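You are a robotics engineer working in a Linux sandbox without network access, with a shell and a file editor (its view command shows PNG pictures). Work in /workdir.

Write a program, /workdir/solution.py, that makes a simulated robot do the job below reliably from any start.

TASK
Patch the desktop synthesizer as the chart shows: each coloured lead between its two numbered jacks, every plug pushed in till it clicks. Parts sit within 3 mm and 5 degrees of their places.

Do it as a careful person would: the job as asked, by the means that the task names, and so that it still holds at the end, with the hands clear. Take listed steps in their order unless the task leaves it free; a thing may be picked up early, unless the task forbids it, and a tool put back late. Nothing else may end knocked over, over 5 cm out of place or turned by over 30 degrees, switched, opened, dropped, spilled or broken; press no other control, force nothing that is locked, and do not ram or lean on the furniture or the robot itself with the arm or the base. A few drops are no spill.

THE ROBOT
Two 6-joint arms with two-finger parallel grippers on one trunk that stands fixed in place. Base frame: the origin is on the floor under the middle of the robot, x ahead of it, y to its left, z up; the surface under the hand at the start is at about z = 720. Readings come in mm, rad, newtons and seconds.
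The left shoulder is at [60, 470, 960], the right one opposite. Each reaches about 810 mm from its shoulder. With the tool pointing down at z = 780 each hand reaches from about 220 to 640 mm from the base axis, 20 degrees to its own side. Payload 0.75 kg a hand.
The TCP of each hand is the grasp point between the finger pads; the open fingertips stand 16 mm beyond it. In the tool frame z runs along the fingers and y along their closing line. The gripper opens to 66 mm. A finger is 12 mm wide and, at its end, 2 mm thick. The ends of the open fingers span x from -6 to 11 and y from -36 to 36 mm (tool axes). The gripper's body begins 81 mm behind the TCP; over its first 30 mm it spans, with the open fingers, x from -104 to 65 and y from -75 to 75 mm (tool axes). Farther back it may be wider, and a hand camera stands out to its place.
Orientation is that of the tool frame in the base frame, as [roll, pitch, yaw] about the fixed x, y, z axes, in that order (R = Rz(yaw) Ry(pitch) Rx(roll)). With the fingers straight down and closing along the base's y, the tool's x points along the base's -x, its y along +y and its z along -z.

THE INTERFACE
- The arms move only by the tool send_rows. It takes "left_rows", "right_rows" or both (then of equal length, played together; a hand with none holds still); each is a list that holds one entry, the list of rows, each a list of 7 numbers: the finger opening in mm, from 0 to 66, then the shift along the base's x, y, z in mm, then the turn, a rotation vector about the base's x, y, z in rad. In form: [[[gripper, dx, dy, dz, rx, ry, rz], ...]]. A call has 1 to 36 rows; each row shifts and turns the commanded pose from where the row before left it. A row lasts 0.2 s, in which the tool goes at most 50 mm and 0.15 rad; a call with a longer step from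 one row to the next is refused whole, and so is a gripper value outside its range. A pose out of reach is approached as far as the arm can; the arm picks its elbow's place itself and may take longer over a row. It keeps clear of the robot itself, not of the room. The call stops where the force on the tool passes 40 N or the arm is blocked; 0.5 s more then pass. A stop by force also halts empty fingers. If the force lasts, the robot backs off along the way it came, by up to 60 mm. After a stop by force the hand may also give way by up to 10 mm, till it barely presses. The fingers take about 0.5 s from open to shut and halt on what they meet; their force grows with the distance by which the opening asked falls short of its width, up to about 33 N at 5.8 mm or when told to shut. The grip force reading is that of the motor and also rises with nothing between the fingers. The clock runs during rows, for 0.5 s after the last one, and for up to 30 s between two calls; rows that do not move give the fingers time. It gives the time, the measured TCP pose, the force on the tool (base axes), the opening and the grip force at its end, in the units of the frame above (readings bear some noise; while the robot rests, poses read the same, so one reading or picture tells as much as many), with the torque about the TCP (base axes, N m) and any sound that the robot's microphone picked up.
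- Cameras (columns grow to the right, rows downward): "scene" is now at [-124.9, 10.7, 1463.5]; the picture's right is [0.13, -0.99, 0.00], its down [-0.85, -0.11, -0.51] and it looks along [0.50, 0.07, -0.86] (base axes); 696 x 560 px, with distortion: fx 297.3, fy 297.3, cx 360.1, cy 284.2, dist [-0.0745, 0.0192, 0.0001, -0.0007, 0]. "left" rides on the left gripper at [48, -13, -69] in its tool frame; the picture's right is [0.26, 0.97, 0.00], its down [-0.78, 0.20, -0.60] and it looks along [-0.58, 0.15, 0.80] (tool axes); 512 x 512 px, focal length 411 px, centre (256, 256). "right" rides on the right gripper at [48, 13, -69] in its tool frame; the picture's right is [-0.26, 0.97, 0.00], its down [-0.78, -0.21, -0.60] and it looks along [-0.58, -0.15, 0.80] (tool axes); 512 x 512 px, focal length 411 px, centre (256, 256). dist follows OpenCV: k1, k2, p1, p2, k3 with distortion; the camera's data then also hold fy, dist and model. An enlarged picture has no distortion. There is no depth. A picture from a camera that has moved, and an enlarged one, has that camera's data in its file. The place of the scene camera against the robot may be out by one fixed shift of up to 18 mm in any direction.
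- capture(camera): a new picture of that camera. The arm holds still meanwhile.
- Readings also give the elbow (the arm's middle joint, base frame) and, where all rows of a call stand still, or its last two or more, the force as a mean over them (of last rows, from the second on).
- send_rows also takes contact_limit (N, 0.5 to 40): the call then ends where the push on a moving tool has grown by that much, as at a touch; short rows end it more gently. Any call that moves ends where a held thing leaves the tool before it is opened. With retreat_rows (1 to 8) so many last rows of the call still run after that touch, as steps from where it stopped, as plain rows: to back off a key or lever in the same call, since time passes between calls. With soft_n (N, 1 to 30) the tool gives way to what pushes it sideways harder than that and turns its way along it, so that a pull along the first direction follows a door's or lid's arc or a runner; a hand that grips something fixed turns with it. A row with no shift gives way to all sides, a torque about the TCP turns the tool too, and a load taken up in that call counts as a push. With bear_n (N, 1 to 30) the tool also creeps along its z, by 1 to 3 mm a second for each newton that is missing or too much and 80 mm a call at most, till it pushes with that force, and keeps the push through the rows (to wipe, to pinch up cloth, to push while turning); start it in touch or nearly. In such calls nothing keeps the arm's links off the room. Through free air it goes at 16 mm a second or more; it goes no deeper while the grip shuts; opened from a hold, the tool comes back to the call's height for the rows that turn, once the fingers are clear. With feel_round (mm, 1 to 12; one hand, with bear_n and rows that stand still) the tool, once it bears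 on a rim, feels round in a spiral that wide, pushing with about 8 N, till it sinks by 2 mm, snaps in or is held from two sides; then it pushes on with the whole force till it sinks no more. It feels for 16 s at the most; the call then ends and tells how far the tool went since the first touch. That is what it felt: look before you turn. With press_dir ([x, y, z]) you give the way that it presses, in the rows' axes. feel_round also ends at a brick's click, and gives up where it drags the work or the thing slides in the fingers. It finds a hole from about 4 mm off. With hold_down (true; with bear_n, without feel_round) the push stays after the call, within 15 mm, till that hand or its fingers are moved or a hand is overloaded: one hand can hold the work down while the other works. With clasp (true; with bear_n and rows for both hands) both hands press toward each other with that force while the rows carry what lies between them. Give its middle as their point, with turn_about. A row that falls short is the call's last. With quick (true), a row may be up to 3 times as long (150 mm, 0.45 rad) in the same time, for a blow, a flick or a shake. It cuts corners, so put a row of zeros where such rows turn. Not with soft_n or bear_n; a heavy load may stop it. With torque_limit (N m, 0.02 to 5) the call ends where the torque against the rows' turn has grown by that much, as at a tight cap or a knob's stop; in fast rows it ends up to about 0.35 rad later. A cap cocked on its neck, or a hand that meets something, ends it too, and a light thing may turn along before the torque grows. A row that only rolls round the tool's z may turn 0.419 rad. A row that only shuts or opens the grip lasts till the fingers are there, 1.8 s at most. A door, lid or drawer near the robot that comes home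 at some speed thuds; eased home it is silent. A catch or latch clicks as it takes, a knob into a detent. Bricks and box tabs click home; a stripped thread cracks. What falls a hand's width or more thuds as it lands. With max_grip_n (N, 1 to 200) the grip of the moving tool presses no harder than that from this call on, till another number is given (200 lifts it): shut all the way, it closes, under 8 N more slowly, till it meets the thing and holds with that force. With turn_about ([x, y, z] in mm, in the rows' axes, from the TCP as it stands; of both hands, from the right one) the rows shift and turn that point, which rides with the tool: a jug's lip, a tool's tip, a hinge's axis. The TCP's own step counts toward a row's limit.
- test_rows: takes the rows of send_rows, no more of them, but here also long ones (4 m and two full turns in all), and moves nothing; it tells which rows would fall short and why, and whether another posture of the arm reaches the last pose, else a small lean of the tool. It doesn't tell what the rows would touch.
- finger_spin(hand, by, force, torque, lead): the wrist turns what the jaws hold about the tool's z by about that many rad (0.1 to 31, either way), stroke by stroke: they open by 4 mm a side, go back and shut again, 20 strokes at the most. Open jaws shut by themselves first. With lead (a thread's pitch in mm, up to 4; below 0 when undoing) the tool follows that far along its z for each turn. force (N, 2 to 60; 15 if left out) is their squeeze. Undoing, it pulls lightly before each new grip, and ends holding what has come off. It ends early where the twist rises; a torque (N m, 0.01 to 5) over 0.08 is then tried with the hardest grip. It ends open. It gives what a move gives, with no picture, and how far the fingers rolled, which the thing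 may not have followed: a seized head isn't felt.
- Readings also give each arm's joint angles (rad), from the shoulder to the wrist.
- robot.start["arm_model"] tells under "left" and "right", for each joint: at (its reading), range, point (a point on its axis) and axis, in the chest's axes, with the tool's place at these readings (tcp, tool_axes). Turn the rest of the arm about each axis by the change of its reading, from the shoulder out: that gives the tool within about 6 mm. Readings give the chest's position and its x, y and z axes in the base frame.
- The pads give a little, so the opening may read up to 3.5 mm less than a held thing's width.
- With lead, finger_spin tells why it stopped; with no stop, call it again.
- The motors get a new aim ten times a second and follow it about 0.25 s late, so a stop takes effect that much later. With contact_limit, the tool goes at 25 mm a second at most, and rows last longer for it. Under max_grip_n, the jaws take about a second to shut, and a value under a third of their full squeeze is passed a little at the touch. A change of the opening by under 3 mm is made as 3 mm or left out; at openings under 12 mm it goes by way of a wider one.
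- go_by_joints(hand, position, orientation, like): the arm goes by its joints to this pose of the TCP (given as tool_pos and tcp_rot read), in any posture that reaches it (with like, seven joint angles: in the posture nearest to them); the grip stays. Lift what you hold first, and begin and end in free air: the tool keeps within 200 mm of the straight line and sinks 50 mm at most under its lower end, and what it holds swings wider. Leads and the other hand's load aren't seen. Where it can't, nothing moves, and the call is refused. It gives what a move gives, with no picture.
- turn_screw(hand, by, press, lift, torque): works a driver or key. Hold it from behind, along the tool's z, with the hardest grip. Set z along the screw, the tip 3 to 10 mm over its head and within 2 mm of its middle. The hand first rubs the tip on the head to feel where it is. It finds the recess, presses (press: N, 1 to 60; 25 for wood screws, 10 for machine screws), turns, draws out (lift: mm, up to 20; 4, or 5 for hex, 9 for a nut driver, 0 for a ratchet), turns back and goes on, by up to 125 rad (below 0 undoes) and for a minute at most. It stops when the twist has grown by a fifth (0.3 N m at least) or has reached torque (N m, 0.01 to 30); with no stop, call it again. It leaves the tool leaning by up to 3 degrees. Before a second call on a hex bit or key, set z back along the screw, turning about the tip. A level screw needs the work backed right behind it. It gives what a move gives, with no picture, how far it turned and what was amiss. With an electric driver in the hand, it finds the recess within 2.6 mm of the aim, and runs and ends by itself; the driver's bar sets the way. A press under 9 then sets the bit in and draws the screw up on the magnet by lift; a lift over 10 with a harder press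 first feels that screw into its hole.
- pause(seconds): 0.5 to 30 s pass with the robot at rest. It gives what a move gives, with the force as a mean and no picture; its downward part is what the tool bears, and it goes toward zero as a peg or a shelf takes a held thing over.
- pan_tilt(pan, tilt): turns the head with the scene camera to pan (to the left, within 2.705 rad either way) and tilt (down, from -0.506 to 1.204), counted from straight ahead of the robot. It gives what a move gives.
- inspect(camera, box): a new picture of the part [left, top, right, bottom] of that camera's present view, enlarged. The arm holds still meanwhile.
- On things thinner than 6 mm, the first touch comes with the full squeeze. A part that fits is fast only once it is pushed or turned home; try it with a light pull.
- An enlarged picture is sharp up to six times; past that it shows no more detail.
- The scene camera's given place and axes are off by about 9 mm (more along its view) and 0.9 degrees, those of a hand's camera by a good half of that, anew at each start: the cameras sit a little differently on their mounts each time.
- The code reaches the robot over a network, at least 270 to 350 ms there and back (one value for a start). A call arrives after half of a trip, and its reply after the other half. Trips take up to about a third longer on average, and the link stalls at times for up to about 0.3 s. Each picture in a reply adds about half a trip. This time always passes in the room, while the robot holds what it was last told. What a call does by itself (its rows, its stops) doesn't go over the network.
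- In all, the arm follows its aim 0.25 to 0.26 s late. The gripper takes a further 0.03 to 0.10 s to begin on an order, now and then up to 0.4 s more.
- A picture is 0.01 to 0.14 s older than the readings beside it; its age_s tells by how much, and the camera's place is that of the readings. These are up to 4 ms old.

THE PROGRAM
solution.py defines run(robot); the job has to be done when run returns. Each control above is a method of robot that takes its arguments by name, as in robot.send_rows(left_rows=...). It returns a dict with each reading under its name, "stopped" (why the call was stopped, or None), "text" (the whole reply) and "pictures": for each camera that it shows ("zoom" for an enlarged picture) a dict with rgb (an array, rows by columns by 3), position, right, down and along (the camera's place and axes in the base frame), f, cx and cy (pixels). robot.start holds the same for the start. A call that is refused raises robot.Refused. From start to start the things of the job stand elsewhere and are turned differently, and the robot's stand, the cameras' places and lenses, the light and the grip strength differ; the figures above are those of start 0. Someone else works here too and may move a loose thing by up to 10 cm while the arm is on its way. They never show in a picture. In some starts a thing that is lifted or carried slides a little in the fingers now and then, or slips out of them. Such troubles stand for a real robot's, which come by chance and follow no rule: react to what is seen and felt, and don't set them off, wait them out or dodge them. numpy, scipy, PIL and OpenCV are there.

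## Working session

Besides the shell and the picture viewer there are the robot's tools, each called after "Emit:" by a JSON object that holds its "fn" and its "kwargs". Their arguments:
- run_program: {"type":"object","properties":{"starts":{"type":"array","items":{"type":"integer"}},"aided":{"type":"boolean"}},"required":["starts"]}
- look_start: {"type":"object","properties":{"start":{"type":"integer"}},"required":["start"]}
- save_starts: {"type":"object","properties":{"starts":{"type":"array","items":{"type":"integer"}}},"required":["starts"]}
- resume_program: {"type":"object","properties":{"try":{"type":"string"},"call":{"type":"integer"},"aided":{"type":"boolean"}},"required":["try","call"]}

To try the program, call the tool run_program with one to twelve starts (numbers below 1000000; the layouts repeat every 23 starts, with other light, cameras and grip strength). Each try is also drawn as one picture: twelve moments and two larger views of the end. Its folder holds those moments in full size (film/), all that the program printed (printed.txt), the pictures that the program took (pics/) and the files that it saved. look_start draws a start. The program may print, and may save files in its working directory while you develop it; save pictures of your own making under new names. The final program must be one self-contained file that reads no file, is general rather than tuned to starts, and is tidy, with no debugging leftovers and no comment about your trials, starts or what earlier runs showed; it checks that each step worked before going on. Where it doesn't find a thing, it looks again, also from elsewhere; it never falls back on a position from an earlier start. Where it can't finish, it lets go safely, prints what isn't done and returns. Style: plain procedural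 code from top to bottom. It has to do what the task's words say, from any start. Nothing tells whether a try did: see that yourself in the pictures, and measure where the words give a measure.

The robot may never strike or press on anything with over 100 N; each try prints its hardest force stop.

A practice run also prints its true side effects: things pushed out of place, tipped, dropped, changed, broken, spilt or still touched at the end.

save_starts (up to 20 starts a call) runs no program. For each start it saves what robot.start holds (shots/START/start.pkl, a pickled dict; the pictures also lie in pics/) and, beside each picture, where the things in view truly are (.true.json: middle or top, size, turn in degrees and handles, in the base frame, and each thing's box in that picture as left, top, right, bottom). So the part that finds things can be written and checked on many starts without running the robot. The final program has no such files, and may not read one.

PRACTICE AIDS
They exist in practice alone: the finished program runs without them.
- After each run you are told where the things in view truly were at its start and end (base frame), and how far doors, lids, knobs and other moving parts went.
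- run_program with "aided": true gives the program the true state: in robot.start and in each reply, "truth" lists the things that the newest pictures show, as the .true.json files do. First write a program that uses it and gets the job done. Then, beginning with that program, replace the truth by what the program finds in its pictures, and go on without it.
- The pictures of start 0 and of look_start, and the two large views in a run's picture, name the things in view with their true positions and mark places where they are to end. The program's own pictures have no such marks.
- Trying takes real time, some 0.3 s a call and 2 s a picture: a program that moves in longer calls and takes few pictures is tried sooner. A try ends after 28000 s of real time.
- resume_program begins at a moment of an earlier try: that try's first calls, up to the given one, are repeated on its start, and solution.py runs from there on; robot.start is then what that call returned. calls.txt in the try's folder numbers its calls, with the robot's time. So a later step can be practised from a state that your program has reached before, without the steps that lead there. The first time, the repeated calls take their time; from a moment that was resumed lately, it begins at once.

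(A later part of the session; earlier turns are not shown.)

```bash
cd /workdir && sed -n 1,420p solution.py
```

```text
"""Patch the desktop synthesizer as its chart shows.

The head's camera finds the synthesizer, reads the chart and finds the plugs. Each arm is calibrated against the row
of jacks with its own camera. Then, plug by plug: look, grip, measure the plug in the fingers, look at the jack, push
till it clicks, and look again from the head. Lengths are in mm, angles in rad, and jacks are counted from 0.
"""
import cv2
import numpy as np
from scipy.optimize import least_squares
from scipy.spatial.transform import Rotation

# The synthesizer, in its own frame: 16 jack rings on the front and a number disc on top above each.
TABLE_LEVEL, JACK_HEIGHT = 720.0, 30.0
JACKS = np.array([[0.0, (7.5 - k) * 28.0, 0.0] for k in range(16)])
MARKS = np.vstack([JACKS, JACKS + [12.1, 0, 24.7]])
MARK_SIZES = np.repeat([12.0, 21.4], 16)
CASE = np.array([[0.0, -247, -30], [107, 247, 36]])
BOARD = np.array([[-230.0, -450, -30], [30, 450, 30]])

# A plug, along its own x from the middle of its body: (station, radius) of boot, body, pin and cable end.
PLUG_PROFILE = [[(-23, 2.8), (-13, 4.5)], [(-13.1, 4.9), (-12.8, 5.7), (-12, 6), (13.1, 6)],
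                [(13, 1.77), (25.1, 1.77), (26.8, 0.45)], [(-35, 2.6), (-23, 2.1)]]
PLUG_RADIUS, PLUG_SHOULDER, PLUG_TIP = 6.0, 13.1, 26.8
LYING = PLUG_RADIUS - JACK_HEIGHT

# Where a plug shows its colour and where not: station, sideways, share of an end face's bulge, weight.
PLUG_PATTERN = np.array([[station, aside * side, bulge, weight] for side in (1, -1) for station, aside, bulge, weight in [
    (-11.5, 4.4, -0.4, 0.07), (-6, 4, 0, 0.07), (0, 4, 0, 0.07), (6, 4, 0, 0.07), (11.5, 3.5, 0.7, 0.07),
    (-18, 1.5, 0, 0.05), (-22, 0.7, 0, 0.05), (-27, 0.3, 0, 0.05),
    (-9, 8, 0, -0.07), (0, 8, 0, -0.07), (9, 8, 0, -0.07), (-16, 6, -0.5, -0.08), (-26, 5, 0, -0.06),
    (14.5, 3.5, 0.85, -0.12), (18, 3.5, 1, -0.1)]])
HUES = {"red": (-25, 14), "orange": (14, 37), "yellow": (37, 75), "green": (85, 175), "blue": (195, 245),
        "purple": (245, 315), "white": None}

# The hand, in the tool frame: the outline of one fingertip at zero opening, and the corners of what is behind it.
FINGER_OUTLINE = np.array([[11.0, 12.5, -8], [6.1, 1.45, 16.5], [6.35, -0.2, 16], [-3.45, -0.25, 16], [-12.45, 2.3, -8]])
HAND_CORNERS = np.array([[x, y * side, z] for side in (1, -1) for x, y, z in
                         [(6, 12, 16), (-4, 12, 16), (11, 23, -8), (-13, 14, -8), (65, 30, -60), (20, 70, -81)]])
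PITCH = np.radians(20)

# Ways to take a plug: the hand's pitch and roll (degrees), how far behind the body's middle and how deep below it (mm).
BOARD_GRIPS = [(20, 0, 1, 5.2), (12, 0, 2.7, 5.2), (20, -10, 1, 5.2), (28, -10, 1, 5.2), (20, 10, 1, 5.2), (3, 0, 4.6, 5.2)]
JACK_GRIPS = [(26, -10, 3, 8), (20, 0, 3, 7), (26, 0, 3, 7.5), (20, -10, 3, 7.5), (20, 10, 3, 7.5)]
UP = np.array([0.0, 0, 1])

# Likely sizes of an arm's errors: joint offsets, sag, base shift, tool shift, tool turn.
ERROR_SIZES = np.r_[0.02, 0.02, 0.02, 0.05, 0.04, 0.07, [0.01] * 4, [15.0] * 3, [2.0] * 3, [0.007] * 3]
# How stiff each joint is (N m a radian), and how far its aim must lead to overcome its friction (rad).
JOINT_STIFFNESS = np.array([68.0, 200, 350, 55, 85, 30])
JOINT_FRICTION = np.array([0.003, 0.013, 0.009, 0.003, 0.006, 0.004])


# ---------------------------------------------------------------- geometry and pictures

def turn(vector):
    return cv2.Rodrigues(np.asarray(vector, float))[0]


def turn_to(new, old):
    return Rotation.from_matrix(new @ old.T).as_rotvec()


def unit(v):
    return v / np.maximum(np.linalg.norm(v, axis=-1, keepdims=True), 1e-9)


def nearest_rotation(matrix):
    u, _, v = np.linalg.svd(matrix)
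    return u @ v


def heading(yaw):
    return np.array([np.cos(yaw), np.sin(yaw), 0.0])


def camera_of(picture):
    """A camera is a dict: place t, axes R, focal length f, centre c and its picture."""
    axes = np.column_stack([picture["right"], picture["down"], picture["along"]])
    return {"t": np.array(picture["position"], float), "R": nearest_rotation(axes), "f": picture["f"],
            "c": np.array([picture["cx"], picture["cy"]]) - 0.5, "rgb": np.ascontiguousarray(picture["rgb"])}


def nudged(cam, change):
    return dict(cam, t=cam["t"] + change[:3], R=turn(change[3:6]) @ cam["R"])


def depth_of(cam, points):
    return (points - cam["t"]) @ cam["R"][:, 2]


def project(cam, points):
    local = (points - cam["t"]) @ cam["R"]
    return local[..., :2] / np.maximum(local[..., 2:], 1.0) * cam["f"] + cam["c"]


def rays_of(cam, pixels):
    flat = (np.asarray(pixels, float) - cam["c"]) / cam["f"]
    return np.concatenate([flat, np.ones_like(flat[..., :1])], -1) @ cam["R"].T


def on_level(cam, pixels, z):
    rays = rays_of(cam, pixels)
    return cam["t"] + rays * (z - cam["t"][2]) / np.minimum(rays[..., 2:], -1e-3)


def in_picture(cam, pixels, margin=3):
    size = np.array(cam["rgb"].shape[1::-1])
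    return ((pixels >= margin) & (pixels < size - margin)).all(-1)


def sample(image, pixels):
    """Values of an image at sub-pixel places; the last axis of the result holds the channels."""
    flat = pixels.reshape(-1, 2).astype(np.float32)
    grid = np.zeros((len(flat) // 1024 + 1, 1024, 2), np.float32)
    grid.reshape(-1, 2)[:len(flat)] = flat
    values = cv2.remap(image, grid, None, cv2.INTER_LINEAR, borderMode=cv2.BORDER_REPLICATE)
    values = values.reshape(grid.size // 2, -1)
    return values[:len(flat)].reshape(*pixels.shape[:-1], values.shape[1])


def smooth(cam, sigma=0.8):
    return cv2.GaussianBlur(cam["rgb"].astype(np.float32), (0, 0), sigma)


def find_edges(image, pixels, normals, reach, falling=False):
    """Offset along each normal to the best edge near the pixel, and that edge's strength."""
    steps = np.arange(-reach - 1, reach + 1.01, 0.5)
    values = sample(image, pixels[:, None] + steps[:, None] * normals[:, None])
    slope, steps = values[:, 2:] - values[:, :-2], steps[1:-1]
    strength = np.maximum(-slope[..., 0], 0) if falling else np.linalg.norm(slope, axis=2)
    best = np.argmax((strength * np.exp(-0.5 * (steps / reach) ** 2))[:, 1:-1], 1) + 1
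    before, peak, after = (strength[np.arange(len(best)), best + k] for k in (-1, 0, 1))
    shift = np.clip(0.5 * (before - after) / np.minimum(before - 2 * peak + after, -1e-6), -1, 1)
    return steps[best] + 0.5 * shift, np.where(peak >= np.maximum(before, after), peak, 0)


def find_ovals(rgb):
    """Bright ovals with something dark inside (jack rings, number discs): column, row, long diameter."""
    grey = cv2.GaussianBlur(rgb.min(2), (0, 0), 0.7)
    found = []
    for level in (25, 35, 50, 70, 95, 125, 160, 195, 225):
        contours, tree = cv2.findContours((grey > level).astype(np.uint8), cv2.RETR_CCOMP, cv2.CHAIN_APPROX_NONE)
        for contour, links in zip(contours, tree[0] if contours else []):
            if links[3] >= 0 or links[2] < 0 or not 16 < len(contour) < 1500:
                continue
            centre, size, angle = cv2.fitEllipse(contour)
            if not min(size) > 4:
                continue
            local = (contour[:, 0] - centre) @ turn([0, 0, np.radians(angle)])[:2, :2] / size * 2
            error = np.sqrt(np.mean((np.linalg.norm(local, axis=1) - 1) ** 2) * size[0] * size[1]) / 2
            if error < 0.42 + 0.004 * max(size):
                found.append([*centre, max(size) + 1, error])
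    found = np.array(sorted(found, key=lambda oval: oval[3])).reshape(-1, 4)
    ovals = []
    while len(found):
        same = np.linalg.norm(found[:, :2] - found[0, :2], axis=1) < found[0, 2] / 4
        ovals.append(np.median(found[same, :3], 0))
        found = found[~same]
    return np.array(ovals).reshape(-1, 3)




# ---------------------------------------------------------------- the arms

def make_arm(robot, hand):
    start, joints = robot.start, [0, 1, 3, 4, 5, 6]
    model = start["arm_model"][hand]
    chest = np.array(start["chest position"], float)
    arm = {"robot": robot, "hand": hand, "side": 1 if hand == "left" else -1,
           "at": np.array(model["at"])[joints], "range": np.array(model["range"])[joints],
           "points": np.array(model["point"])[joints] + chest, "axes": unit(np.array(model["axis"])[joints]),
           "tcp": np.array(model["tcp"]) + chest, "tool": nearest_rotation(np.array(model["tool_axes"]).T),
           "errors": np.zeros(len(ERROR_SIZES)), "views": [], "slack": np.zeros(6), "opening": 66.0,
           "drift": np.zeros(6), "clicks": 0}
    take_readings(arm, start)
    cam = camera_of(start["pictures"][hand])
    place, axes = arm["read"]
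    arm["mount"] = {"t": axes.T @ (cam["t"] - place), "R": axes.T @ cam["R"]}
    arm["lens"] = {"f": cam["f"], "c": cam["c"]}
    return arm


def chain(arm, q):
    """Place and axes of the tool at joint angles q, and the Jacobian there."""
    axes, shift, pivots, spins = np.eye(3), np.zeros(3), [], []
    for point, axis, angle in zip(arm["points"], arm["axes"], q - arm["at"]):
        pivots.append(axes @ point + shift)
        spins.append(axes @ axis)
        axes = axes @ turn(axis * angle)
        shift = pivots[-1] - axes @ point
    place, spins = axes @ arm["tcp"] + shift, np.array(spins)
    return place, axes @ arm["tool"], np.vstack([np.cross(spins, place - np.array(pivots)).T, spins.T])


def true_chain(arm, q, errors=None):
    """The same with the arm's errors: joint offsets, sag under gravity, a shifted base and a shifted tool."""
    errors = arm["errors"] if errors is None else errors
    bend = errors[:6].copy()
    bend[1:5] += errors[6:10] * chain(arm, q)[2][2, 1:5] / [500, 400, 200, 200]
    place, axes, jacobian = chain(arm, q + bend)
    return place + errors[10:13] + axes @ errors[13:16], axes @ turn(errors[16:19]), jacobian


def joints_for(arm, place, axes, model=true_chain):
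    """Joint angles that bring the tool to a pose, found from the present ones; None if there are none."""
    q = arm["q"].copy()
    for _ in range(60):
        now, now_axes, jacobian = model(arm, q)
        weights = np.array([1, 1, 1, 200, 200, 200])
        miss, jacobian = np.r_[place - now, turn_to(axes, now_axes)] * weights, jacobian * weights[:, None]
        if np.abs(miss).max() < 0.02:
            return q
        step = np.linalg.solve(jacobian.T @ jacobian + 9 * np.eye(6), jacobian.T @ miss)
        q = np.clip(q + step / max(1, np.abs(step).max() / 0.3), *arm["range"].T)
    return None


def take_readings(arm, reply):
    hand = arm["hand"]
    arm["read"] = (np.array(reply[hand + "_tool_pos"], float),
                   Rotation.from_euler("xyz", reply[hand + "_tcp_rot"]).as_matrix())
    arm["q"] = np.array(reply[hand + "_joint angles"])[[0, 1, 3, 4, 5, 6]]
    exact = joints_for(arm, *arm["read"], model=chain)
    if exact is not None and np.abs(exact - arm["q"]).max() < 0.02:
        arm["q"] = exact
    arm["width"] = reply[hand + "_gripper_width"]
    arm["force"] = np.array(reply[hand + "_wrist_force"], float)


def tool_pose(arm):
    return true_chain(arm, arm["q"])[:2]


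def commanded_pose(arm):
    return arm["read"][0] + arm["slack"][:3], turn(arm["slack"][3:]) @ arm["read"][1]


def send(arm, steps, opening=None, **options):
    """Play steps (shift and turn); 'slack' keeps track of how far the command lies ahead of the reading."""
    if opening is not None:
        arm["opening"] = opening
    (place, axes), before = arm["read"], arm["q"]
    rows = [[float(arm["opening"]), *map(float, step)] for step in steps]
    reply = arm["robot"].send_rows(**{arm["hand"] + "_rows": [rows]}, **options)
    take_readings(arm, reply)
    arm["drift"] = np.clip(arm["drift"] + (arm["q"] - before) / 0.001, -1, 1)
    arm["clicks"] += any(word in str(reply.get("heard")) for word in ("snap", "click"))
    aim = turn(arm["slack"][3:]) @ axes
    for step in steps:
        aim = turn(step[3:]) @ aim
    ahead = arm["slack"][:3] + np.sum(steps, 0)[:3] + place - arm["read"][0]
    arm["slack"] = np.r_[ahead, turn_to(aim, arm["read"][1])]
    if reply["stopped"] or "bear_n" in options:
        arm["slack"] = np.zeros(6)
    return reply


def steps_of(change, speed):
    """A move split into rows that ease in and out; speed is in mm a row."""
    count = int(np.ceil(max(np.linalg.norm(change[:3]) / speed, np.linalg.norm(change[3:]) / 0.09, 1))) + 1
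    share = np.sin(np.linspace(0, np.pi, count + 2)[1:-1]) ** 0.5
    return list(share[:, None] / share.sum() * change)


def move(arm, poses, opening=None, speed=25, **options):
    """Take the tool through true poses; returns whether it ran without a stop."""
    steps, (place, axes) = [], commanded_pose(arm)
    for pose in poses:
        q = joints_for(arm, *pose)
        if q is None:
            return False
        goal, goal_axes, _ = chain(arm, q)
        steps += steps_of(np.r_[goal - place, turn_to(goal_axes, axes)], speed)
        place, axes = goal, goal_axes
    return not any(send(arm, steps[k:k + 36], opening, **options)["stopped"] for k in range(0, len(steps), 36))


def bend_joints(arm, change, swing=None):
    """Shift the aim of each joint by a small angle; returns whether that ran without a stop.

    With a swing, the aims rock about their goal, ever less, so that the joints' friction can't hold the hand askew.
    """
    place, axes = commanded_pose(arm)
    q, steps = joints_for(arm, place, axes, model=chain), []
    if q is None:
        return False
    for rock in [0] if swing is None else np.outer([-1, 1, -0.8, 0.55, -0.3, 0], swing):
        goal, goal_axes, _ = chain(arm, q + change + rock)
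        step = np.r_[goal - place, turn_to(goal_axes, axes)]
        steps += steps_of(step, 25) if swing is None else [step, np.zeros(6)]
        place, axes = goal, goal_axes
    return not send(arm, steps)["stopped"]


def set_opening(arm, opening):
    send(arm, [np.zeros(6)] * 3, opening)


def hand_camera(arm, box=None):
    """A new picture of the hand's camera, with its pose in the tool frame."""
    if box is None:
        reply = arm["robot"].capture(camera=arm["hand"])
    else:
        reply = arm["robot"].inspect(camera=arm["hand"], box=[int(v) for v in box])
    picture = reply["pictures"][arm["hand"] if box is None else "zoom"]
    cam = dict(camera_of(picture), **arm["mount"])
    tip, base = FINGER_OUTLINE[[1, 3, 2]], np.vstack([FINGER_OUTLINE[[0, 4]], [11, 3.5, -8]])
    finger = np.vstack([tip, tip + 2.4 * (base - tip)]) + [0, arm["width"] / 2, 0]
    return dict(cam, fingers=[project(cam, finger), project(cam, finger * [1, -1, 1])])


def in_room(cam, place, axes):
    return dict(cam, t=place + axes @ cam["t"], R=axes @ cam["R"])


def tool_axes(yaw, pitch=PITCH, roll=0.0):
    """The tool pointing down, leaning forward by pitch and rolled about its heading."""
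    return turn([0, 0, yaw]) @ turn([roll, 0, 0]) @ turn([0, -pitch, 0]) @ np.diag([-1.0, 1, -1])


def park(arm):
    """Take the hand up and out to its side, clear of the work and of the head's view, and unwind its wrist."""
    place, axes = tool_pose(arm)
    rest, down = np.array([300.0, 430 * arm["side"], 1030]), tool_axes(0, 0)
    way = [(place + [-10, 0, 60], axes)] if place[2] < 880 else []
    if move(arm, way + [(rest, down)], speed=40) and abs(arm["q"][3]) < 1.5:
        return
    for pose in [(tool_pose(arm)[0] + 70 * UP, axes), (rest, axes)]:
        move(arm, [pose], speed=30)
    if tool_pose(arm)[0][2] > 950:
        robot, hand = arm["robot"], arm["hand"]
        take_readings(arm, robot.go_by_joints(hand=hand, position=rest.tolist(), orientation=[np.pi, 0, np.pi],
                                              like=list(robot.start[hand + "_joint angles"])))
        arm["slack"] = np.r_[rest - arm["read"][0], turn_to(down, arm["read"][1])]


# ---------------------------------------------------------------- calibration

def finger_outline(width):
    """Points and directions along the outline of both open fingers, in the tool frame."""
    edge = np.r_[[0] * 16, [2] * 8, [3] * 12]
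    share = np.r_[np.linspace(0.2, 0.95, 16), np.linspace(0.12, 0.88, 8), np.linspace(0.06, 0.7, 12)][:, None]
    corners = (FINGER_OUTLINE + [0, width / 2, 0]) * np.array([[[1, 1, 1]], [[1, -1, 1]]])
    along = (corners[:, edge + 1] - corners[:, edge])
    return (corners[:, edge] + share * along).reshape(-1, 3), (along * [[[-1]], [[1]]]).reshape(-1, 3)


def pixel_normals(cam, points, along):
    pixels = project(cam, points)
    return pixels, unit((project(cam, points + 0.001 * along) - pixels)[:, ::-1] * [1, -1])


def fit_mount(shots):
    """How the hand's camera really sits against the fingers, from pictures at several openings."""
    grid = np.mgrid[-15:15.1:1.25, -15:15.1:1.25, -15:15.1:1.25].reshape(3, -1).T
    score = -0.0004 * (grid ** 2).sum(1)
    for cam, width in shots:
        points, along = finger_outline(width)
        normals = pixel_normals(cam, points, along)[1]
        light = np.log(smooth(cam, 2.5).max(2) + 20)
        pixels = project(cam, points - grid[:, None])
        score += np.minimum(sample(light, pixels + 5 * normals) - sample(light, pixels - 5 * normals), 0.6).mean((1, 2))
    change, sizes = np.r_[grid[score.argmax()], 0, 0, 0], np.array([5, 5, 5, 0.007, 0.007, 0.007])
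    for reach in (8, 4, 2):
        seen = []
        for cam, width in shots:
            points, along = finger_outline(width)
            pixels, normals = pixel_normals(nudged(cam, change), points, along)
            offset, strength = find_edges(smooth(cam), pixels, normals, reach)
            good = (strength > 6) & in_picture(cam, pixels)
            seen.append((cam, points[good], (pixels + offset[:, None] * normals)[good], normals[good]))

        def misses(change):
            gaps = [((project(nudged(cam, change), points) - at) * normals).sum(1) for cam, points, at, normals in seen]
            return np.r_[np.concatenate(gaps) / (0.3 * reach), change / sizes]

        fit = least_squares(misses, change, loss="soft_l1", x_scale=sizes)
        change = fit.x
    fitted = nudged(shots[0][0], change)
    return {"t": fitted["t"], "R": fitted["R"]}, np.sum(np.abs(fit.fun[:-6]) < 1.5) / (len(shots) * len(along))


def synth_point(synth, local):
    """From the synthesizer's frame (origin in the middle of the jack row, x into the jacks) to the room."""
    return synth["place"] + np.asarray(local, float) @ turn([0, 0, synth["yaw"]]).T


def match_marks(cam, marks, gate):
    """Pair the ovals of a picture with the synthesizer's marks, which may be seen up to gate pixels off."""
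    ovals = find_ovals(cam["rgb"])
    expected = project(cam, marks)
    sizes = MARK_SIZES * cam["f"] / np.maximum(depth_of(cam, marks), 1)
    alike = np.abs(ovals[:, 2, None] / sizes - 1) < 0.25
    gaps = ovals[:, None, :2] - expected
    best = (-np.inf, np.zeros(0, int), np.zeros((0, 2)))
    for i, k in zip(*np.nonzero(alike & (np.linalg.norm(gaps, axis=2) < gate))):
        apart = np.where(alike, np.linalg.norm(gaps - gaps[i, k], axis=2), np.inf)
        paired = apart.min(1) < 3 + np.linalg.norm(ovals[:, :2] - ovals[i, :2], axis=1) * min(0.14, gate / 300)
        missing = in_picture(cam, expected + gaps[i, k], sizes[:, None] / 2) & (apart.min(0) > sizes)
        score = paired.sum() - 0.7 * missing[16:].sum() * (gate > sizes.max()) - 0.9 * np.linalg.norm(gaps[i, k]) / gate
        if score > best[0]:
            best = (score, apart.argmin(1)[paired], ovals[paired, :2])
    return best[1:]


def view_misses(arm, view, errors):
    q, cam, marks, pixels = view
    gaps = (project(in_room(cam, *true_chain(arm, q, errors)[:2]), marks) - pixels) * 410 / cam["f"]
    return gaps.ravel()


def refit_arm(arm):
    """Fit the arm's errors to its views of the synthesizer; views from postures like the present one count most."""
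    weights = [1.7 / np.sqrt(1 + np.sum((view[0] - arm["q"]) ** 2) / 0.25 ** 2) for view in arm["views"]]
    weights[-1] *= 1.5

    def misses(scaled):
        gaps = [view_misses(arm, view, scaled * ERROR_SIZES) * w for view, w in zip(arm["views"], weights)]
        return np.concatenate([gap / (1 + (gap / 2) ** 2) ** 0.25 for gap in gaps] + [scaled])
```

```bash
cd /workdir && sed -n 420,850p solution.py
```

```text
        return np.concatenate([gap / (1 + (gap / 2) ** 2) ** 0.25 for gap in gaps] + [scaled])

    arm["errors"] = least_squares(misses, arm["errors"] / ERROR_SIZES, max_nfev=8).x * ERROR_SIZES


def sight_synth(arm, synth, cam, gate=14):
    """Use the rings and discs in a hand picture to improve the arm's model; returns how many were seen."""
    marks = synth_point(synth, MARKS)
    which, pixels = match_marks(in_room(cam, *tool_pose(arm)), marks, gate * cam["f"] / 410)
    if len(which) >= 2:
        view = (arm["q"].copy(), dict(cam, rgb=None), marks[which], pixels)
        arm["views"] = arm["views"][:5] + arm["views"][5:][-14:] + [view]
        refit_arm(arm)
    return len(which)


def jacks_off(arm, synth, shots):
    """By how many jacks the row truly goes on past the end at which the arm's model has it; None if unclear."""
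    places = MARKS[[0, 16] if arm["side"] > 0 else [15, 31]] + np.outer([-1, 0, 1, 2], [0, 28 * arm["side"], 0])[:, None]
    counts = np.zeros(4)
    for q, cam in shots:
        cam, ovals = in_room(cam, *true_chain(arm, q)[:2]), find_ovals(cam["rgb"])
        apart = np.linalg.norm(project(cam, synth_point(synth, places))[:, :, None] - ovals[:, :2], axis=3)
        counts += (apart < 5).any(2).sum(1)
    last = max(np.flatnonzero(counts >= 2), default=3)
    return last - 1 if last < 3 else None


def calibrate(arm, synth):
    """Learn how the hand's camera sits and where the arm truly goes; keeps what it knew if the views don't agree."""
    side, known = arm["side"], {name: arm[name] for name in ("views", "errors", "mount")}

    def go(x, y, z, pitch, roll=0.0):
        for nearer in range(0, 140, 10):
            pose = synth_point(synth, [x - nearer, (y + nearer / 2) * side, z]), tool_axes(synth["yaw"], pitch, roll * side)
            if elbow_at(arm, synth, *pose):
                return move(arm, [pose], 66, 35)

    arm["views"], arm["errors"] = [], np.zeros(len(ERROR_SIZES))
    go(-110, 200, 55, 0)
    shots = [(hand_camera(arm), arm["width"])]
    set_opening(arm, 44)
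    mount, share = fit_mount(shots + [(hand_camera(arm), arm["width"])])
    if share > 0.4:
        arm["mount"] = mount
    shots = []
    for pose in [(-15, 210, 120, 0), (-110, 180, 100, PITCH), (-20, 160, 90, 0), (-60, 150, 35, 0.5), (-40, 90, 50, PITCH, -0.2)]:
        if go(*pose):
            shots.append((arm["q"], hand_camera(arm)))
            sight_synth(arm, synth, shots[-1][1], [130, 50, 35][min(len(arm["views"]), 2)])
    off = jacks_off(arm, synth, shots)
    if off:
        shift = synth_point(synth, [0, -28 * off * side, 0]) - synth["place"]
        arm["views"] = [(q, cam, marks + shift, pixels) for q, cam, marks, pixels in arm["views"]]
        arm["errors"][10:13] += shift
        refit_arm(arm)
    park(arm)
    misses = [np.abs(view_misses(arm, view, arm["errors"])).mean() for view in arm["views"]]
    if off is not None and len(misses) >= 4 and max(misses) < 2.5:
        return True
    arm.update(known)
    return False


# ---------------------------------------------------------------- measuring a plug

def plug_parts():
    angles = np.linspace(0, 2 * np.pi, 24, endpoint=False)
    return [np.array([[station, radius * np.cos(a), radius * np.sin(a)] for station, radius in part for a in angles])
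            for part in PLUG_PROFILE]


def plug_at(place, yaw):
    """A plug is a dict: place t of its body's middle and axes R, with x towards the pin."""
    return {"t": np.array(place, float), "R": turn([0, 0, yaw])}


def yaw_of(plug):
    return np.arctan2(plug["R"][1, 0], plug["R"][0, 0])


def plug_pixels(cam, plug, local):
    return project(cam, plug["t"] + local @ plug["R"].T)


def plug_outline(cam, plug):
    """The part of a plug's outline that the fingers leave free: points in its own frame, pixels, outward normals."""
    parts, scale = plug_parts(), cam["f"] / depth_of(cam, plug["t"])
    shapes = [plug_pixels(cam, plug, part).astype(np.float32) for part in parts]
    covered = np.zeros(cam["rgb"].shape[:2], np.uint8)
    for shape in shapes + cam.get("fingers", []):
        cv2.fillConvexPoly(covered, cv2.convexHull((shape * 16).astype(np.int32)), 255, shift=4)
    found = []
    for part, shape in zip(parts[:3], shapes):
        ring = cv2.convexHull(shape, returnPoints=False)[:, 0]
        ring = np.r_[ring, ring[0]]
        sides = np.diff(shape[ring], axis=0)
        way = np.r_[0, np.cumsum(np.linalg.norm(sides, axis=1))]
        stops = np.arange(0.01, way[-1], 0.7 * scale)
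        points = np.column_stack([np.interp(stops, way, column) for column in part[ring].T])
        found.append(np.c_[points, unit(sides[:, ::-1] * [1, -1])[np.searchsorted(way, stops) - 1]])
    points, normals = np.split(np.vstack(found), [3], axis=1)
    pixels = plug_pixels(cam, plug, points)
    beside = sample(covered, pixels + np.array([1.5, 1.5 + 0.6 * scale])[:, None, None] * normals)
    free = (beside == 0).all((0, 2)) & in_picture(cam, pixels)
    return points[free], pixels[free], normals[free]


def fit_plug(cam, plug, sizes, reaches):
    """Fit a plug's pose to the edges in a picture; also returns the share of its outline that was found."""
    image, change, scale = smooth(cam), np.zeros(6), cam["f"] / depth_of(cam, plug["t"])
    for reach in reaches:
        points, pixels, normals = plug_outline(cam, nudged(plug, change))
        offset, strength = find_edges(image, pixels, normals, max(reach * scale, 1.5))
        good, edges = strength > 3, pixels + offset[:, None] * normals

        def misses(scaled):
            gaps = ((plug_pixels(cam, nudged(plug, scaled * sizes), points) - edges) * normals).sum(1)
            return np.r_[gaps[good] / scale / (0.3 * reach), scaled]

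        fit = least_squares(misses, change / sizes, loss="soft_l1", max_nfev=15)
        change = fit.x * sizes
    return nudged(plug, change), np.sum(np.abs(fit.fun[:-6]) < 1.7) / max(len(points), 30)


def best_fit(cam, guesses, sizes, reaches):
    """The best fit from these guesses; if none is good, also from guesses slid along the plug."""
    fits = []
    for slide in (0, -2.5, 2.5, -5, 5):
        fits += [fit_plug(cam, dict(guess, t=guess["t"] + slide * guess["R"][:, 0]), sizes, reaches) for guess in guesses]
        if max(share for _, share in fits) > 0.68:
            break
    return max(fits, key=lambda fit: fit[1])


def ramp(values, low, high):
    return np.clip((values - low) / (high - low), 0, 1)


def likeness(cam, colour, distance):
    """For each pixel, how much it looks like a lead of this colour that is about this far away."""
    hue, saturation, value = cv2.split(cv2.cvtColor(smooth(cam) / 255, cv2.COLOR_RGB2HSV))
    if colour == "white":
        shrink = distance / cam["f"] / 2
        small = cv2.resize((value * 255).astype(np.uint8), None, fx=shrink, fy=shrink, interpolation=cv2.INTER_AREA)
        ground = cv2.resize(cv2.medianBlur(small, 25), value.shape[::-1]) / np.float32(255)
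        return ramp(value / np.maximum(ground, 0.2), 1.2, 1.45) * ramp(saturation, 0.32, 0.22)
    low, high = HUES[colour]
    apart = np.abs((hue - (low + high) / 2 + 180) % 360 - 180)
    return ramp((high - low) / 2 - apart, -2, 2) * ramp(saturation, 0.3, 0.46) * ramp(value, 0.06, 0.12)


def search_plug(cam, image, plug, shifts, turns):
    """The best place for a plug in a likeness image, among all shifts and turns of a guess, and its score."""
    axes = np.array([turn(vector) @ plug["R"] for vector in turns])
    ray, along = unit(plug["t"] - cam["t"]), axes[:, :, 0]
    across = np.cross(along, ray)
    bulge = PLUG_RADIUS * np.abs(along @ ray) / np.maximum(np.linalg.norm(across, axis=1), 0.3)
    stations = PLUG_PATTERN[:, 0] + bulge[:, None] * PLUG_PATTERN[:, 2]
    points = stations[..., None] * along[:, None] + PLUG_PATTERN[:, 1, None] * unit(across)[:, None]
    scores = sample(image, project(cam, plug["t"] + shifts[:, None, None] + points))[..., 0] @ PLUG_PATTERN[:, 3]
    weights = np.maximum(scores - scores.max() + 0.02, 0)
    best = np.unravel_index(scores.argmax(), scores.shape)
    weights *= along @ along[best[1]] > 0.9
    place = plug["t"] + weights.sum(1) @ shifts / weights.sum()
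    vector = weights.sum(0) @ Rotation.from_matrix(axes @ axes[best[1]].T).as_rotvec() / weights.sum()
    return {"t": place, "R": turn(vector) @ axes[best[1]]}, scores.max()


def grid_of(first, second, reach, step):
    """Shifts in the plane of two directions."""
    steps = np.arange(-reach, reach + 0.01, step)
    return (steps[:, None, None] * np.asarray(first) + steps[:, None] * np.asarray(second)).reshape(-1, 3)


def turns_about(axis, low, high, step):
    return np.outer(np.radians(np.arange(low, high + 0.01, step)), axis)


# ---------------------------------------------------------------- the scene camera

def scene_camera(robot, box):
    """One sharp picture of a box of the head's view, joined from enlarged tiles."""
    left, top, right, bottom = np.clip(box, 0, [695, 559, 696, 560])
    columns = np.linspace(left, right, int((right - left) // 205) + 2)
    rows = np.linspace(top, bottom, int((bottom - top) // 165) + 2)
    tiles = [camera_of(robot.inspect(camera="scene", box=[max(int(a) - 4, 0), max(int(c) - 4, 0), min(int(b) + 4, 696),
                                                          min(int(d) + 4, 560)])["pictures"]["zoom"])
             for a, b in zip(columns, columns[1:]) for c, d in zip(rows, rows[1:])]
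    f = tiles[0]["f"]
    low = np.min([-tile["c"] * f / tile["f"] for tile in tiles], 0)
    high = np.max([(tile["rgb"].shape[1::-1] - tile["c"]) * f / tile["f"] for tile in tiles], 0)
    rgb = np.zeros((*(high - low).astype(int)[::-1], 3), np.uint8)
    for tile in tiles:
        zoom = f / tile["f"]
        warp = np.c_[np.eye(2) * zoom, -low - zoom * tile["c"]]
        cv2.warpAffine(tile["rgb"], warp, rgb.shape[1::-1], rgb, cv2.INTER_LINEAR, cv2.BORDER_TRANSPARENT)
    return dict(tiles[0], c=-low, rgb=rgb)


def corners_of(low, high):
    return [[x, y, z] for x in (low[0], high[0]) for y in (low[1], high[1]) for z in (low[2], high[2])]


def box_around(head, synth, low, high):
    """The box of the head's view that shows a block given by two corners in the synthesizer's frame."""
    pixels = project(head, synth_point(synth, corners_of(low, high)))
    return np.r_[pixels.min(0), pixels.max(0)]


def place_row(cam, first, second, index, count):
    """The synthesizer's pose if two pixels show the discs at this index and count jacks further right."""
    ends = on_level(cam, np.array([first, second]), cam["t"][2] - 1) - cam["t"]
    ends = cam["t"] + ends * 28.0 * count / np.linalg.norm(ends[0] - ends[1])
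    yaw = np.arctan2(ends[1, 0] - ends[0, 0], ends[0, 1] - ends[1, 1])
    return {"place": ends[0] - turn([0, 0, yaw]) @ MARKS[16 + index], "yaw": yaw}


def find_synth(cam, known=None):
    """Find the row of discs and rings. The first time, this also gives the turn that levels the head's camera."""
    ovals, light, best = find_ovals(cam["rgb"]), smooth(cam).min(2), (0, None, None, None)
    spots = on_level(cam, ovals[:, :2], TABLE_LEVEL + 80)
    discs = np.abs(ovals[:, 2] * depth_of(cam, spots) / cam["f"] / MARK_SIZES[-1] - 1) < 0.2
    counts = np.linalg.norm(spots[:, None] - spots, axis=2) / 28.0
    pairs = discs[:, None] & discs & (spots[:, None, 1] > spots[:, 1]) & (np.abs(counts - 5) < 0.4)
    for i, j in zip(*np.nonzero(pairs)):
        for index in range(11):
            synth = place_row(cam, ovals[i, :2], ovals[j, :2], index, 5)
            marks = synth_point(synth, MARKS)
            scale = cam["f"] / depth_of(cam, marks)
            apart = np.linalg.norm(ovals[:, None, :2] - project(cam, marks), axis=2) / scale
            apart[np.abs(ovals[:, 2, None] / (MARK_SIZES * scale) - 1) > 0.3] = np.inf
            seen = apart.min(0) < 3.5
            rims = sample(light, project(cam, synth_point(synth, MARKS[16:] + [[[0, 8, 0]], [[0, -8, 0]]]))).min(0)
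            score = seen.sum() + np.sum(rims > 0.6 * np.median(rims))
            if known is not None:
                score -= 1.5 * (np.linalg.norm(synth["place"] - known["place"]) > 12)
            if score > best[0] and seen.sum() >= 9:
                best = (score, synth, seen, ovals[apart.argmin(0)[seen], :2])
    score, synth, seen, pixels = best
    if score < (36 if known is None else 22):
        return None
    start = known or dict(synth, levelling=np.zeros(6))
    sizes = np.array([300, 300, 300, 1, 0.02, 0.003] if known is None else [300, 300, 1e-6, 1, 1e-9, 1e-9])

    def guess(scaled):
        change = scaled * sizes
        return {"place": start["place"] + change[:3], "yaw": start["yaw"] + change[3]}, np.r_[0, 0, 0, change[4:], 0]

    def misses(scaled):
        synth, levelling = guess(scaled)
        return np.r_[(project(nudged(cam, levelling), synth_point(synth, MARKS[seen])) - pixels).ravel() / 0.4, scaled]

    first = np.r_[(synth["place"] - start["place"]) * [1, 1, 0], synth["yaw"] - start["yaw"], 0, 0] / sizes
    synth, levelling = guess(least_squares(misses, least_squares(misses, first).x, loss="soft_l1").x)
    return dict(synth, levelling=start["levelling"] + levelling)


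def read_chart(cam, synth):
    """The colour that the chart wants in each jack, from the arcs that leave the dots of its dark bar; or None."""
    grid = np.mgrid[150:151, 280:-280:-0.5, 300:60:-0.5][:, 0].T
    flat = sample(cam["rgb"], project(cam, synth_point(synth, grid)))
    grey = cv2.GaussianBlur(flat.max(2), (0, 0), 1)
    paper = np.percentile(flat.min(2), 90)
    dark = cv2.morphologyEx((grey < 0.6 * paper).astype(np.uint8), cv2.MORPH_OPEN, np.ones((3, 3), np.uint8))
    for contour in cv2.findContours(dark, cv2.RETR_LIST, cv2.CHAIN_APPROX_NONE)[0]:
        if not 400 < cv2.boundingRect(contour)[2] < 900:
            continue
        bar = cv2.drawContours(np.zeros_like(dark), [contour], 0, 1, -1)
        bar = cv2.morphologyEx(bar, cv2.MORPH_OPEN, np.ones((15, 15), np.uint8))
        rows, columns = np.nonzero(bar)
        if len(rows) < 10000:
            continue
        (x, y), size, angle = cv2.minAreaRect(np.c_[columns, rows].astype(np.float32))
        length, height, angle = max(size), min(size), np.radians((angle + 45) % 90 - 45)
        if not 7 < length / height < 16:
            continue
        axes, pitch = turn([0, 0, angle])[:2, :2], length / 16.35
        slide, stretch, bulge = np.mgrid[-0.3:0.31:0.05, 0.97:1.031:0.01, -0.6:0.61:0.05].reshape(3, -1, 1)
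        even = np.arange(16) - 7.5
        spacings = (stretch * even + slide + bulge * (1 - (even / 7.5) ** 2)) * pitch
        spots = np.dstack([spacings, np.full(spacings.shape, 0.27 * height)]) @ axes.T + (x, y)
        spacing = spacings[np.log1p(sample(cv2.GaussianBlur(grey, (0, 0), 2.5), spots).astype(float)).sum((1, 2)).argmax()]
        near = np.mgrid[-0.14:0.141:0.02, -0.04:0.041:0.04].reshape(2, -1).T * pitch
        for below in (0.4, 0.34, 0.46):
            arcs = np.c_[spacing, np.full(16, below * height)][:, None] + near
            chart = colours_of_dots(sample(flat, arcs @ axes.T + (x, y)), paper)
            if sorted(chart.values()) == sorted(2 * list(HUES)):
                return chart
    return None


def colours_of_dots(samples, paper):
    """Name the colour in each row of samples; a row that is dark all along has no lead."""
    chart = {}
    for jack, row in enumerate(samples):
        bright = np.median(row[np.argsort(row.max(1))[-8:]], 0).astype(np.float32)
        hue, saturation, value = cv2.cvtColor(bright[None, None], cv2.COLOR_RGB2HSV)[0, 0]
        if saturation > 0.3 and value > 0.4 * paper:
            chart.update({jack: name for name, span in HUES.items() if span and (hue - span[0]) % 360 < span[1] - span[0]})
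        elif value > 0.75 * paper:
            chart[jack] = "white"
    return chart


def board_grid(board):
    """Points 2 mm apart over the board, at the height of a lying plug's middle."""
    x, y = np.mgrid[-220:110:2, -430:431:2]
    return synth_point(board, np.dstack([x, y, np.full(x.shape, LYING)]))


def plugs_on_board(cam, image, synth, board):
    """The plugs of one colour that lie on the board, the clearest first, each with its way to the camera."""
    grid, image = board_grid(board), image.copy()
    case = project(cam, synth_point(synth, corners_of(CASE[0] + [8, 0, 0], CASE[1])))
    cv2.fillConvexPoly(image, cv2.convexHull(np.clip(case, -9999, 9999).astype(np.int32)), 0)
    flat = sample(image, project(cam, grid))[..., 0] * in_picture(cam, project(cam, grid))
    wide = cv2.dilate(cv2.morphologyEx(cv2.blur(flat, (3, 3)), cv2.MORPH_OPEN, np.ones((5, 25))), np.ones((5, 5)))
    thick = cv2.blur(flat, (5, 5)) - np.maximum(cv2.blur(flat, (17, 17)), wide)
    found = []
    for _ in range(16):
        spot = grid[np.unravel_index(thick.argmax(), thick.shape)]
        if thick.max() < 0.35:
            break
        plug, score = search_plug(cam, image, plug_at(spot, 0), grid_of([1, 0, 0], [0, 1, 0], 13.5, 1.5),
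                                  turns_about(UP, -180, 175, 5))
        for centre in (spot, plug["t"]):
            thick[np.linalg.norm(grid - centre, axis=2) < 11] = 0
        tip = in_synth(synth, plug["t"] + PLUG_TIP * plug["R"][:, 0])
        if score > 0.6 and (tip[0] < 3 or abs(tip[1]) > CASE[1, 1]):
            found.append(dict(plug, score=score, ray=(cam["t"] - plug["t"]) / (cam["t"] - plug["t"])[2]))
    return distinct(found)


def distinct(plugs):
    """The plugs, the clearest first, without those that overlap a clearer one."""
    plugs = sorted(plugs, key=lambda plug: -plug["score"])
    return [plug for k, plug in enumerate(plugs)
            if not any((np.abs((plug["t"] - other["t"]) @ other["R"]) < [26, 8, 8]).all() for other in plugs[:k])]


def plug_in_jack(cam, image, synth, jack):
    """The plug that sticks in a jack, home or not, or None."""
    home = jack_plug(synth, jack)
    shifts = np.mgrid[-14:3.1:0.5, -3:3.1:0.75, 0:1].reshape(3, -1).T @ home["R"].T
    plug, score = search_plug(cam, image, home, shifts, turns_about(UP, -9, 9, 3))
    return dict(plug, score=score) if score > 0.55 else None


# ---------------------------------------------------------------- where the hand can work

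def in_synth(synth, points):
    return (points - synth["place"]) @ turn([0, 0, synth["yaw"]])


def jack_plug(synth, jack):
    """The pose of a plug that is home in a jack."""
    return plug_at(synth_point(synth, JACKS[jack] - [PLUG_SHOULDER, 0, 0]), synth["yaw"])


def gap_of(synth, plug):
    """How far a plug in a jack is short of home."""
    return -in_synth(synth, plug["t"])[0] - PLUG_SHOULDER


def in_any_jack(synth, plug):
    """Whether the tip of a plug is inside a jack."""
    tip = in_synth(synth, plug["t"] + PLUG_TIP * plug["R"][:, 0])
    return tip[0] > 3 and np.linalg.norm((tip - JACKS)[:, 1:], axis=1).min() < 8


def elbow_at(arm, synth, place, axes):
    """The elbow's bend at a pose; 0 if elbow or wrist have no room to spare or the hand meets the synthesizer."""
    corners = in_synth(synth, place + HAND_CORNERS @ axes.T)
    if ((corners > CASE[0] - 1) & (corners < CASE[1] + 1)).all(1).any():
        return 0
    q = joints_for(arm, place, axes)
    return q[2] if q is not None and q[2] > 0.62 and abs(q[3]) < 1.45 and q[4] > 0.2 and abs(q[5]) < 2.9 else 0


def grips_for(arm, synth, plug, ways=BOARD_GRIPS, facing=1):
    """The tool poses in which the arm can take a plug, facing the way of its pin or against it."""
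    found = []
    for pitch, roll, behind, deep in ways:
        axes = tool_axes(yaw_of(plug) + np.pi * (facing < 0), np.radians(pitch), np.radians(roll * arm["side"]))
        drop = max(-(axes @ corner)[2] for corner in [(6.35, 7, 16), (6.35, -7, 16)]) - deep
        place = plug["t"] - behind * plug["R"][:, 0] - axes @ [2.0, 0, (drop + 2 * axes[2, 0]) / -axes[2, 2]]
        if elbow_at(arm, synth, place, axes):
            found.append((place, axes))
    return found


def in_hand(plug, place, axes):
    return {"t": axes.T @ (plug["t"] - place), "R": axes.T @ plug["R"]}


def tool_for(held, goal, roll=0.0):
    """The tool pose that brings a held plug to a level pose, rolled about the plug's axis."""
    along = held["R"][:, 0]
    up = unit(along * along[2] - UP)
    axes = goal["R"] @ turn([roll, 0, 0]) @ np.array([along, np.cross(up, along), up])
    return goal["t"] - axes @ held["t"], axes


def plugging_poses(arm, synth, held, jack, filled):
    """The (strain, tool pose) in which the arm can push the held plug home, the easiest first."""
    side, found = arm["side"], []
    for roll in [0, -9, 9, -17] + ([] if jack - side in filled else [-27]):
        place, axes = tool_for(held, jack_plug(synth, jack), np.radians(roll * side))
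        elbow = elbow_at(arm, synth, place, axes)
        if elbow and joints_for(arm, place + 22 * heading(synth["yaw"]), axes) is not None:
            found.append((abs(roll) / 100 + 1.5 * max(0.95 - elbow, 0), (place, axes)))
    return sorted(found, key=lambda entry: entry[0])


# ---------------------------------------------------------------- handling a plug

def glide(arm, pose, offsets):
    """Approach a pose through offsets in short steps, making up for the arm's lag; returns whether it got there."""
    for k, offset in enumerate(offsets[1:]):
        place, axes = tool_pose(arm)
        lag = np.r_[pose[0] + offsets[k] - place, turn_to(pose[1], axes) * (k == 0)] * (0.9 if k < 2 else 0.55)
        lag = np.clip(lag, -np.repeat([12, 0.1], 3), np.repeat([12, 0.1], 3))
        if send(arm, [(np.r_[offset - offsets[k], 0, 0, 0] + lag) / 2] * 2)["stopped"]:
            return False
    return np.linalg.norm(pose[0] + offsets[-1] - tool_pose(arm)[0]) < 5


def raised(pose, by):
    return pose[0] + by * UP, pose[1]
```

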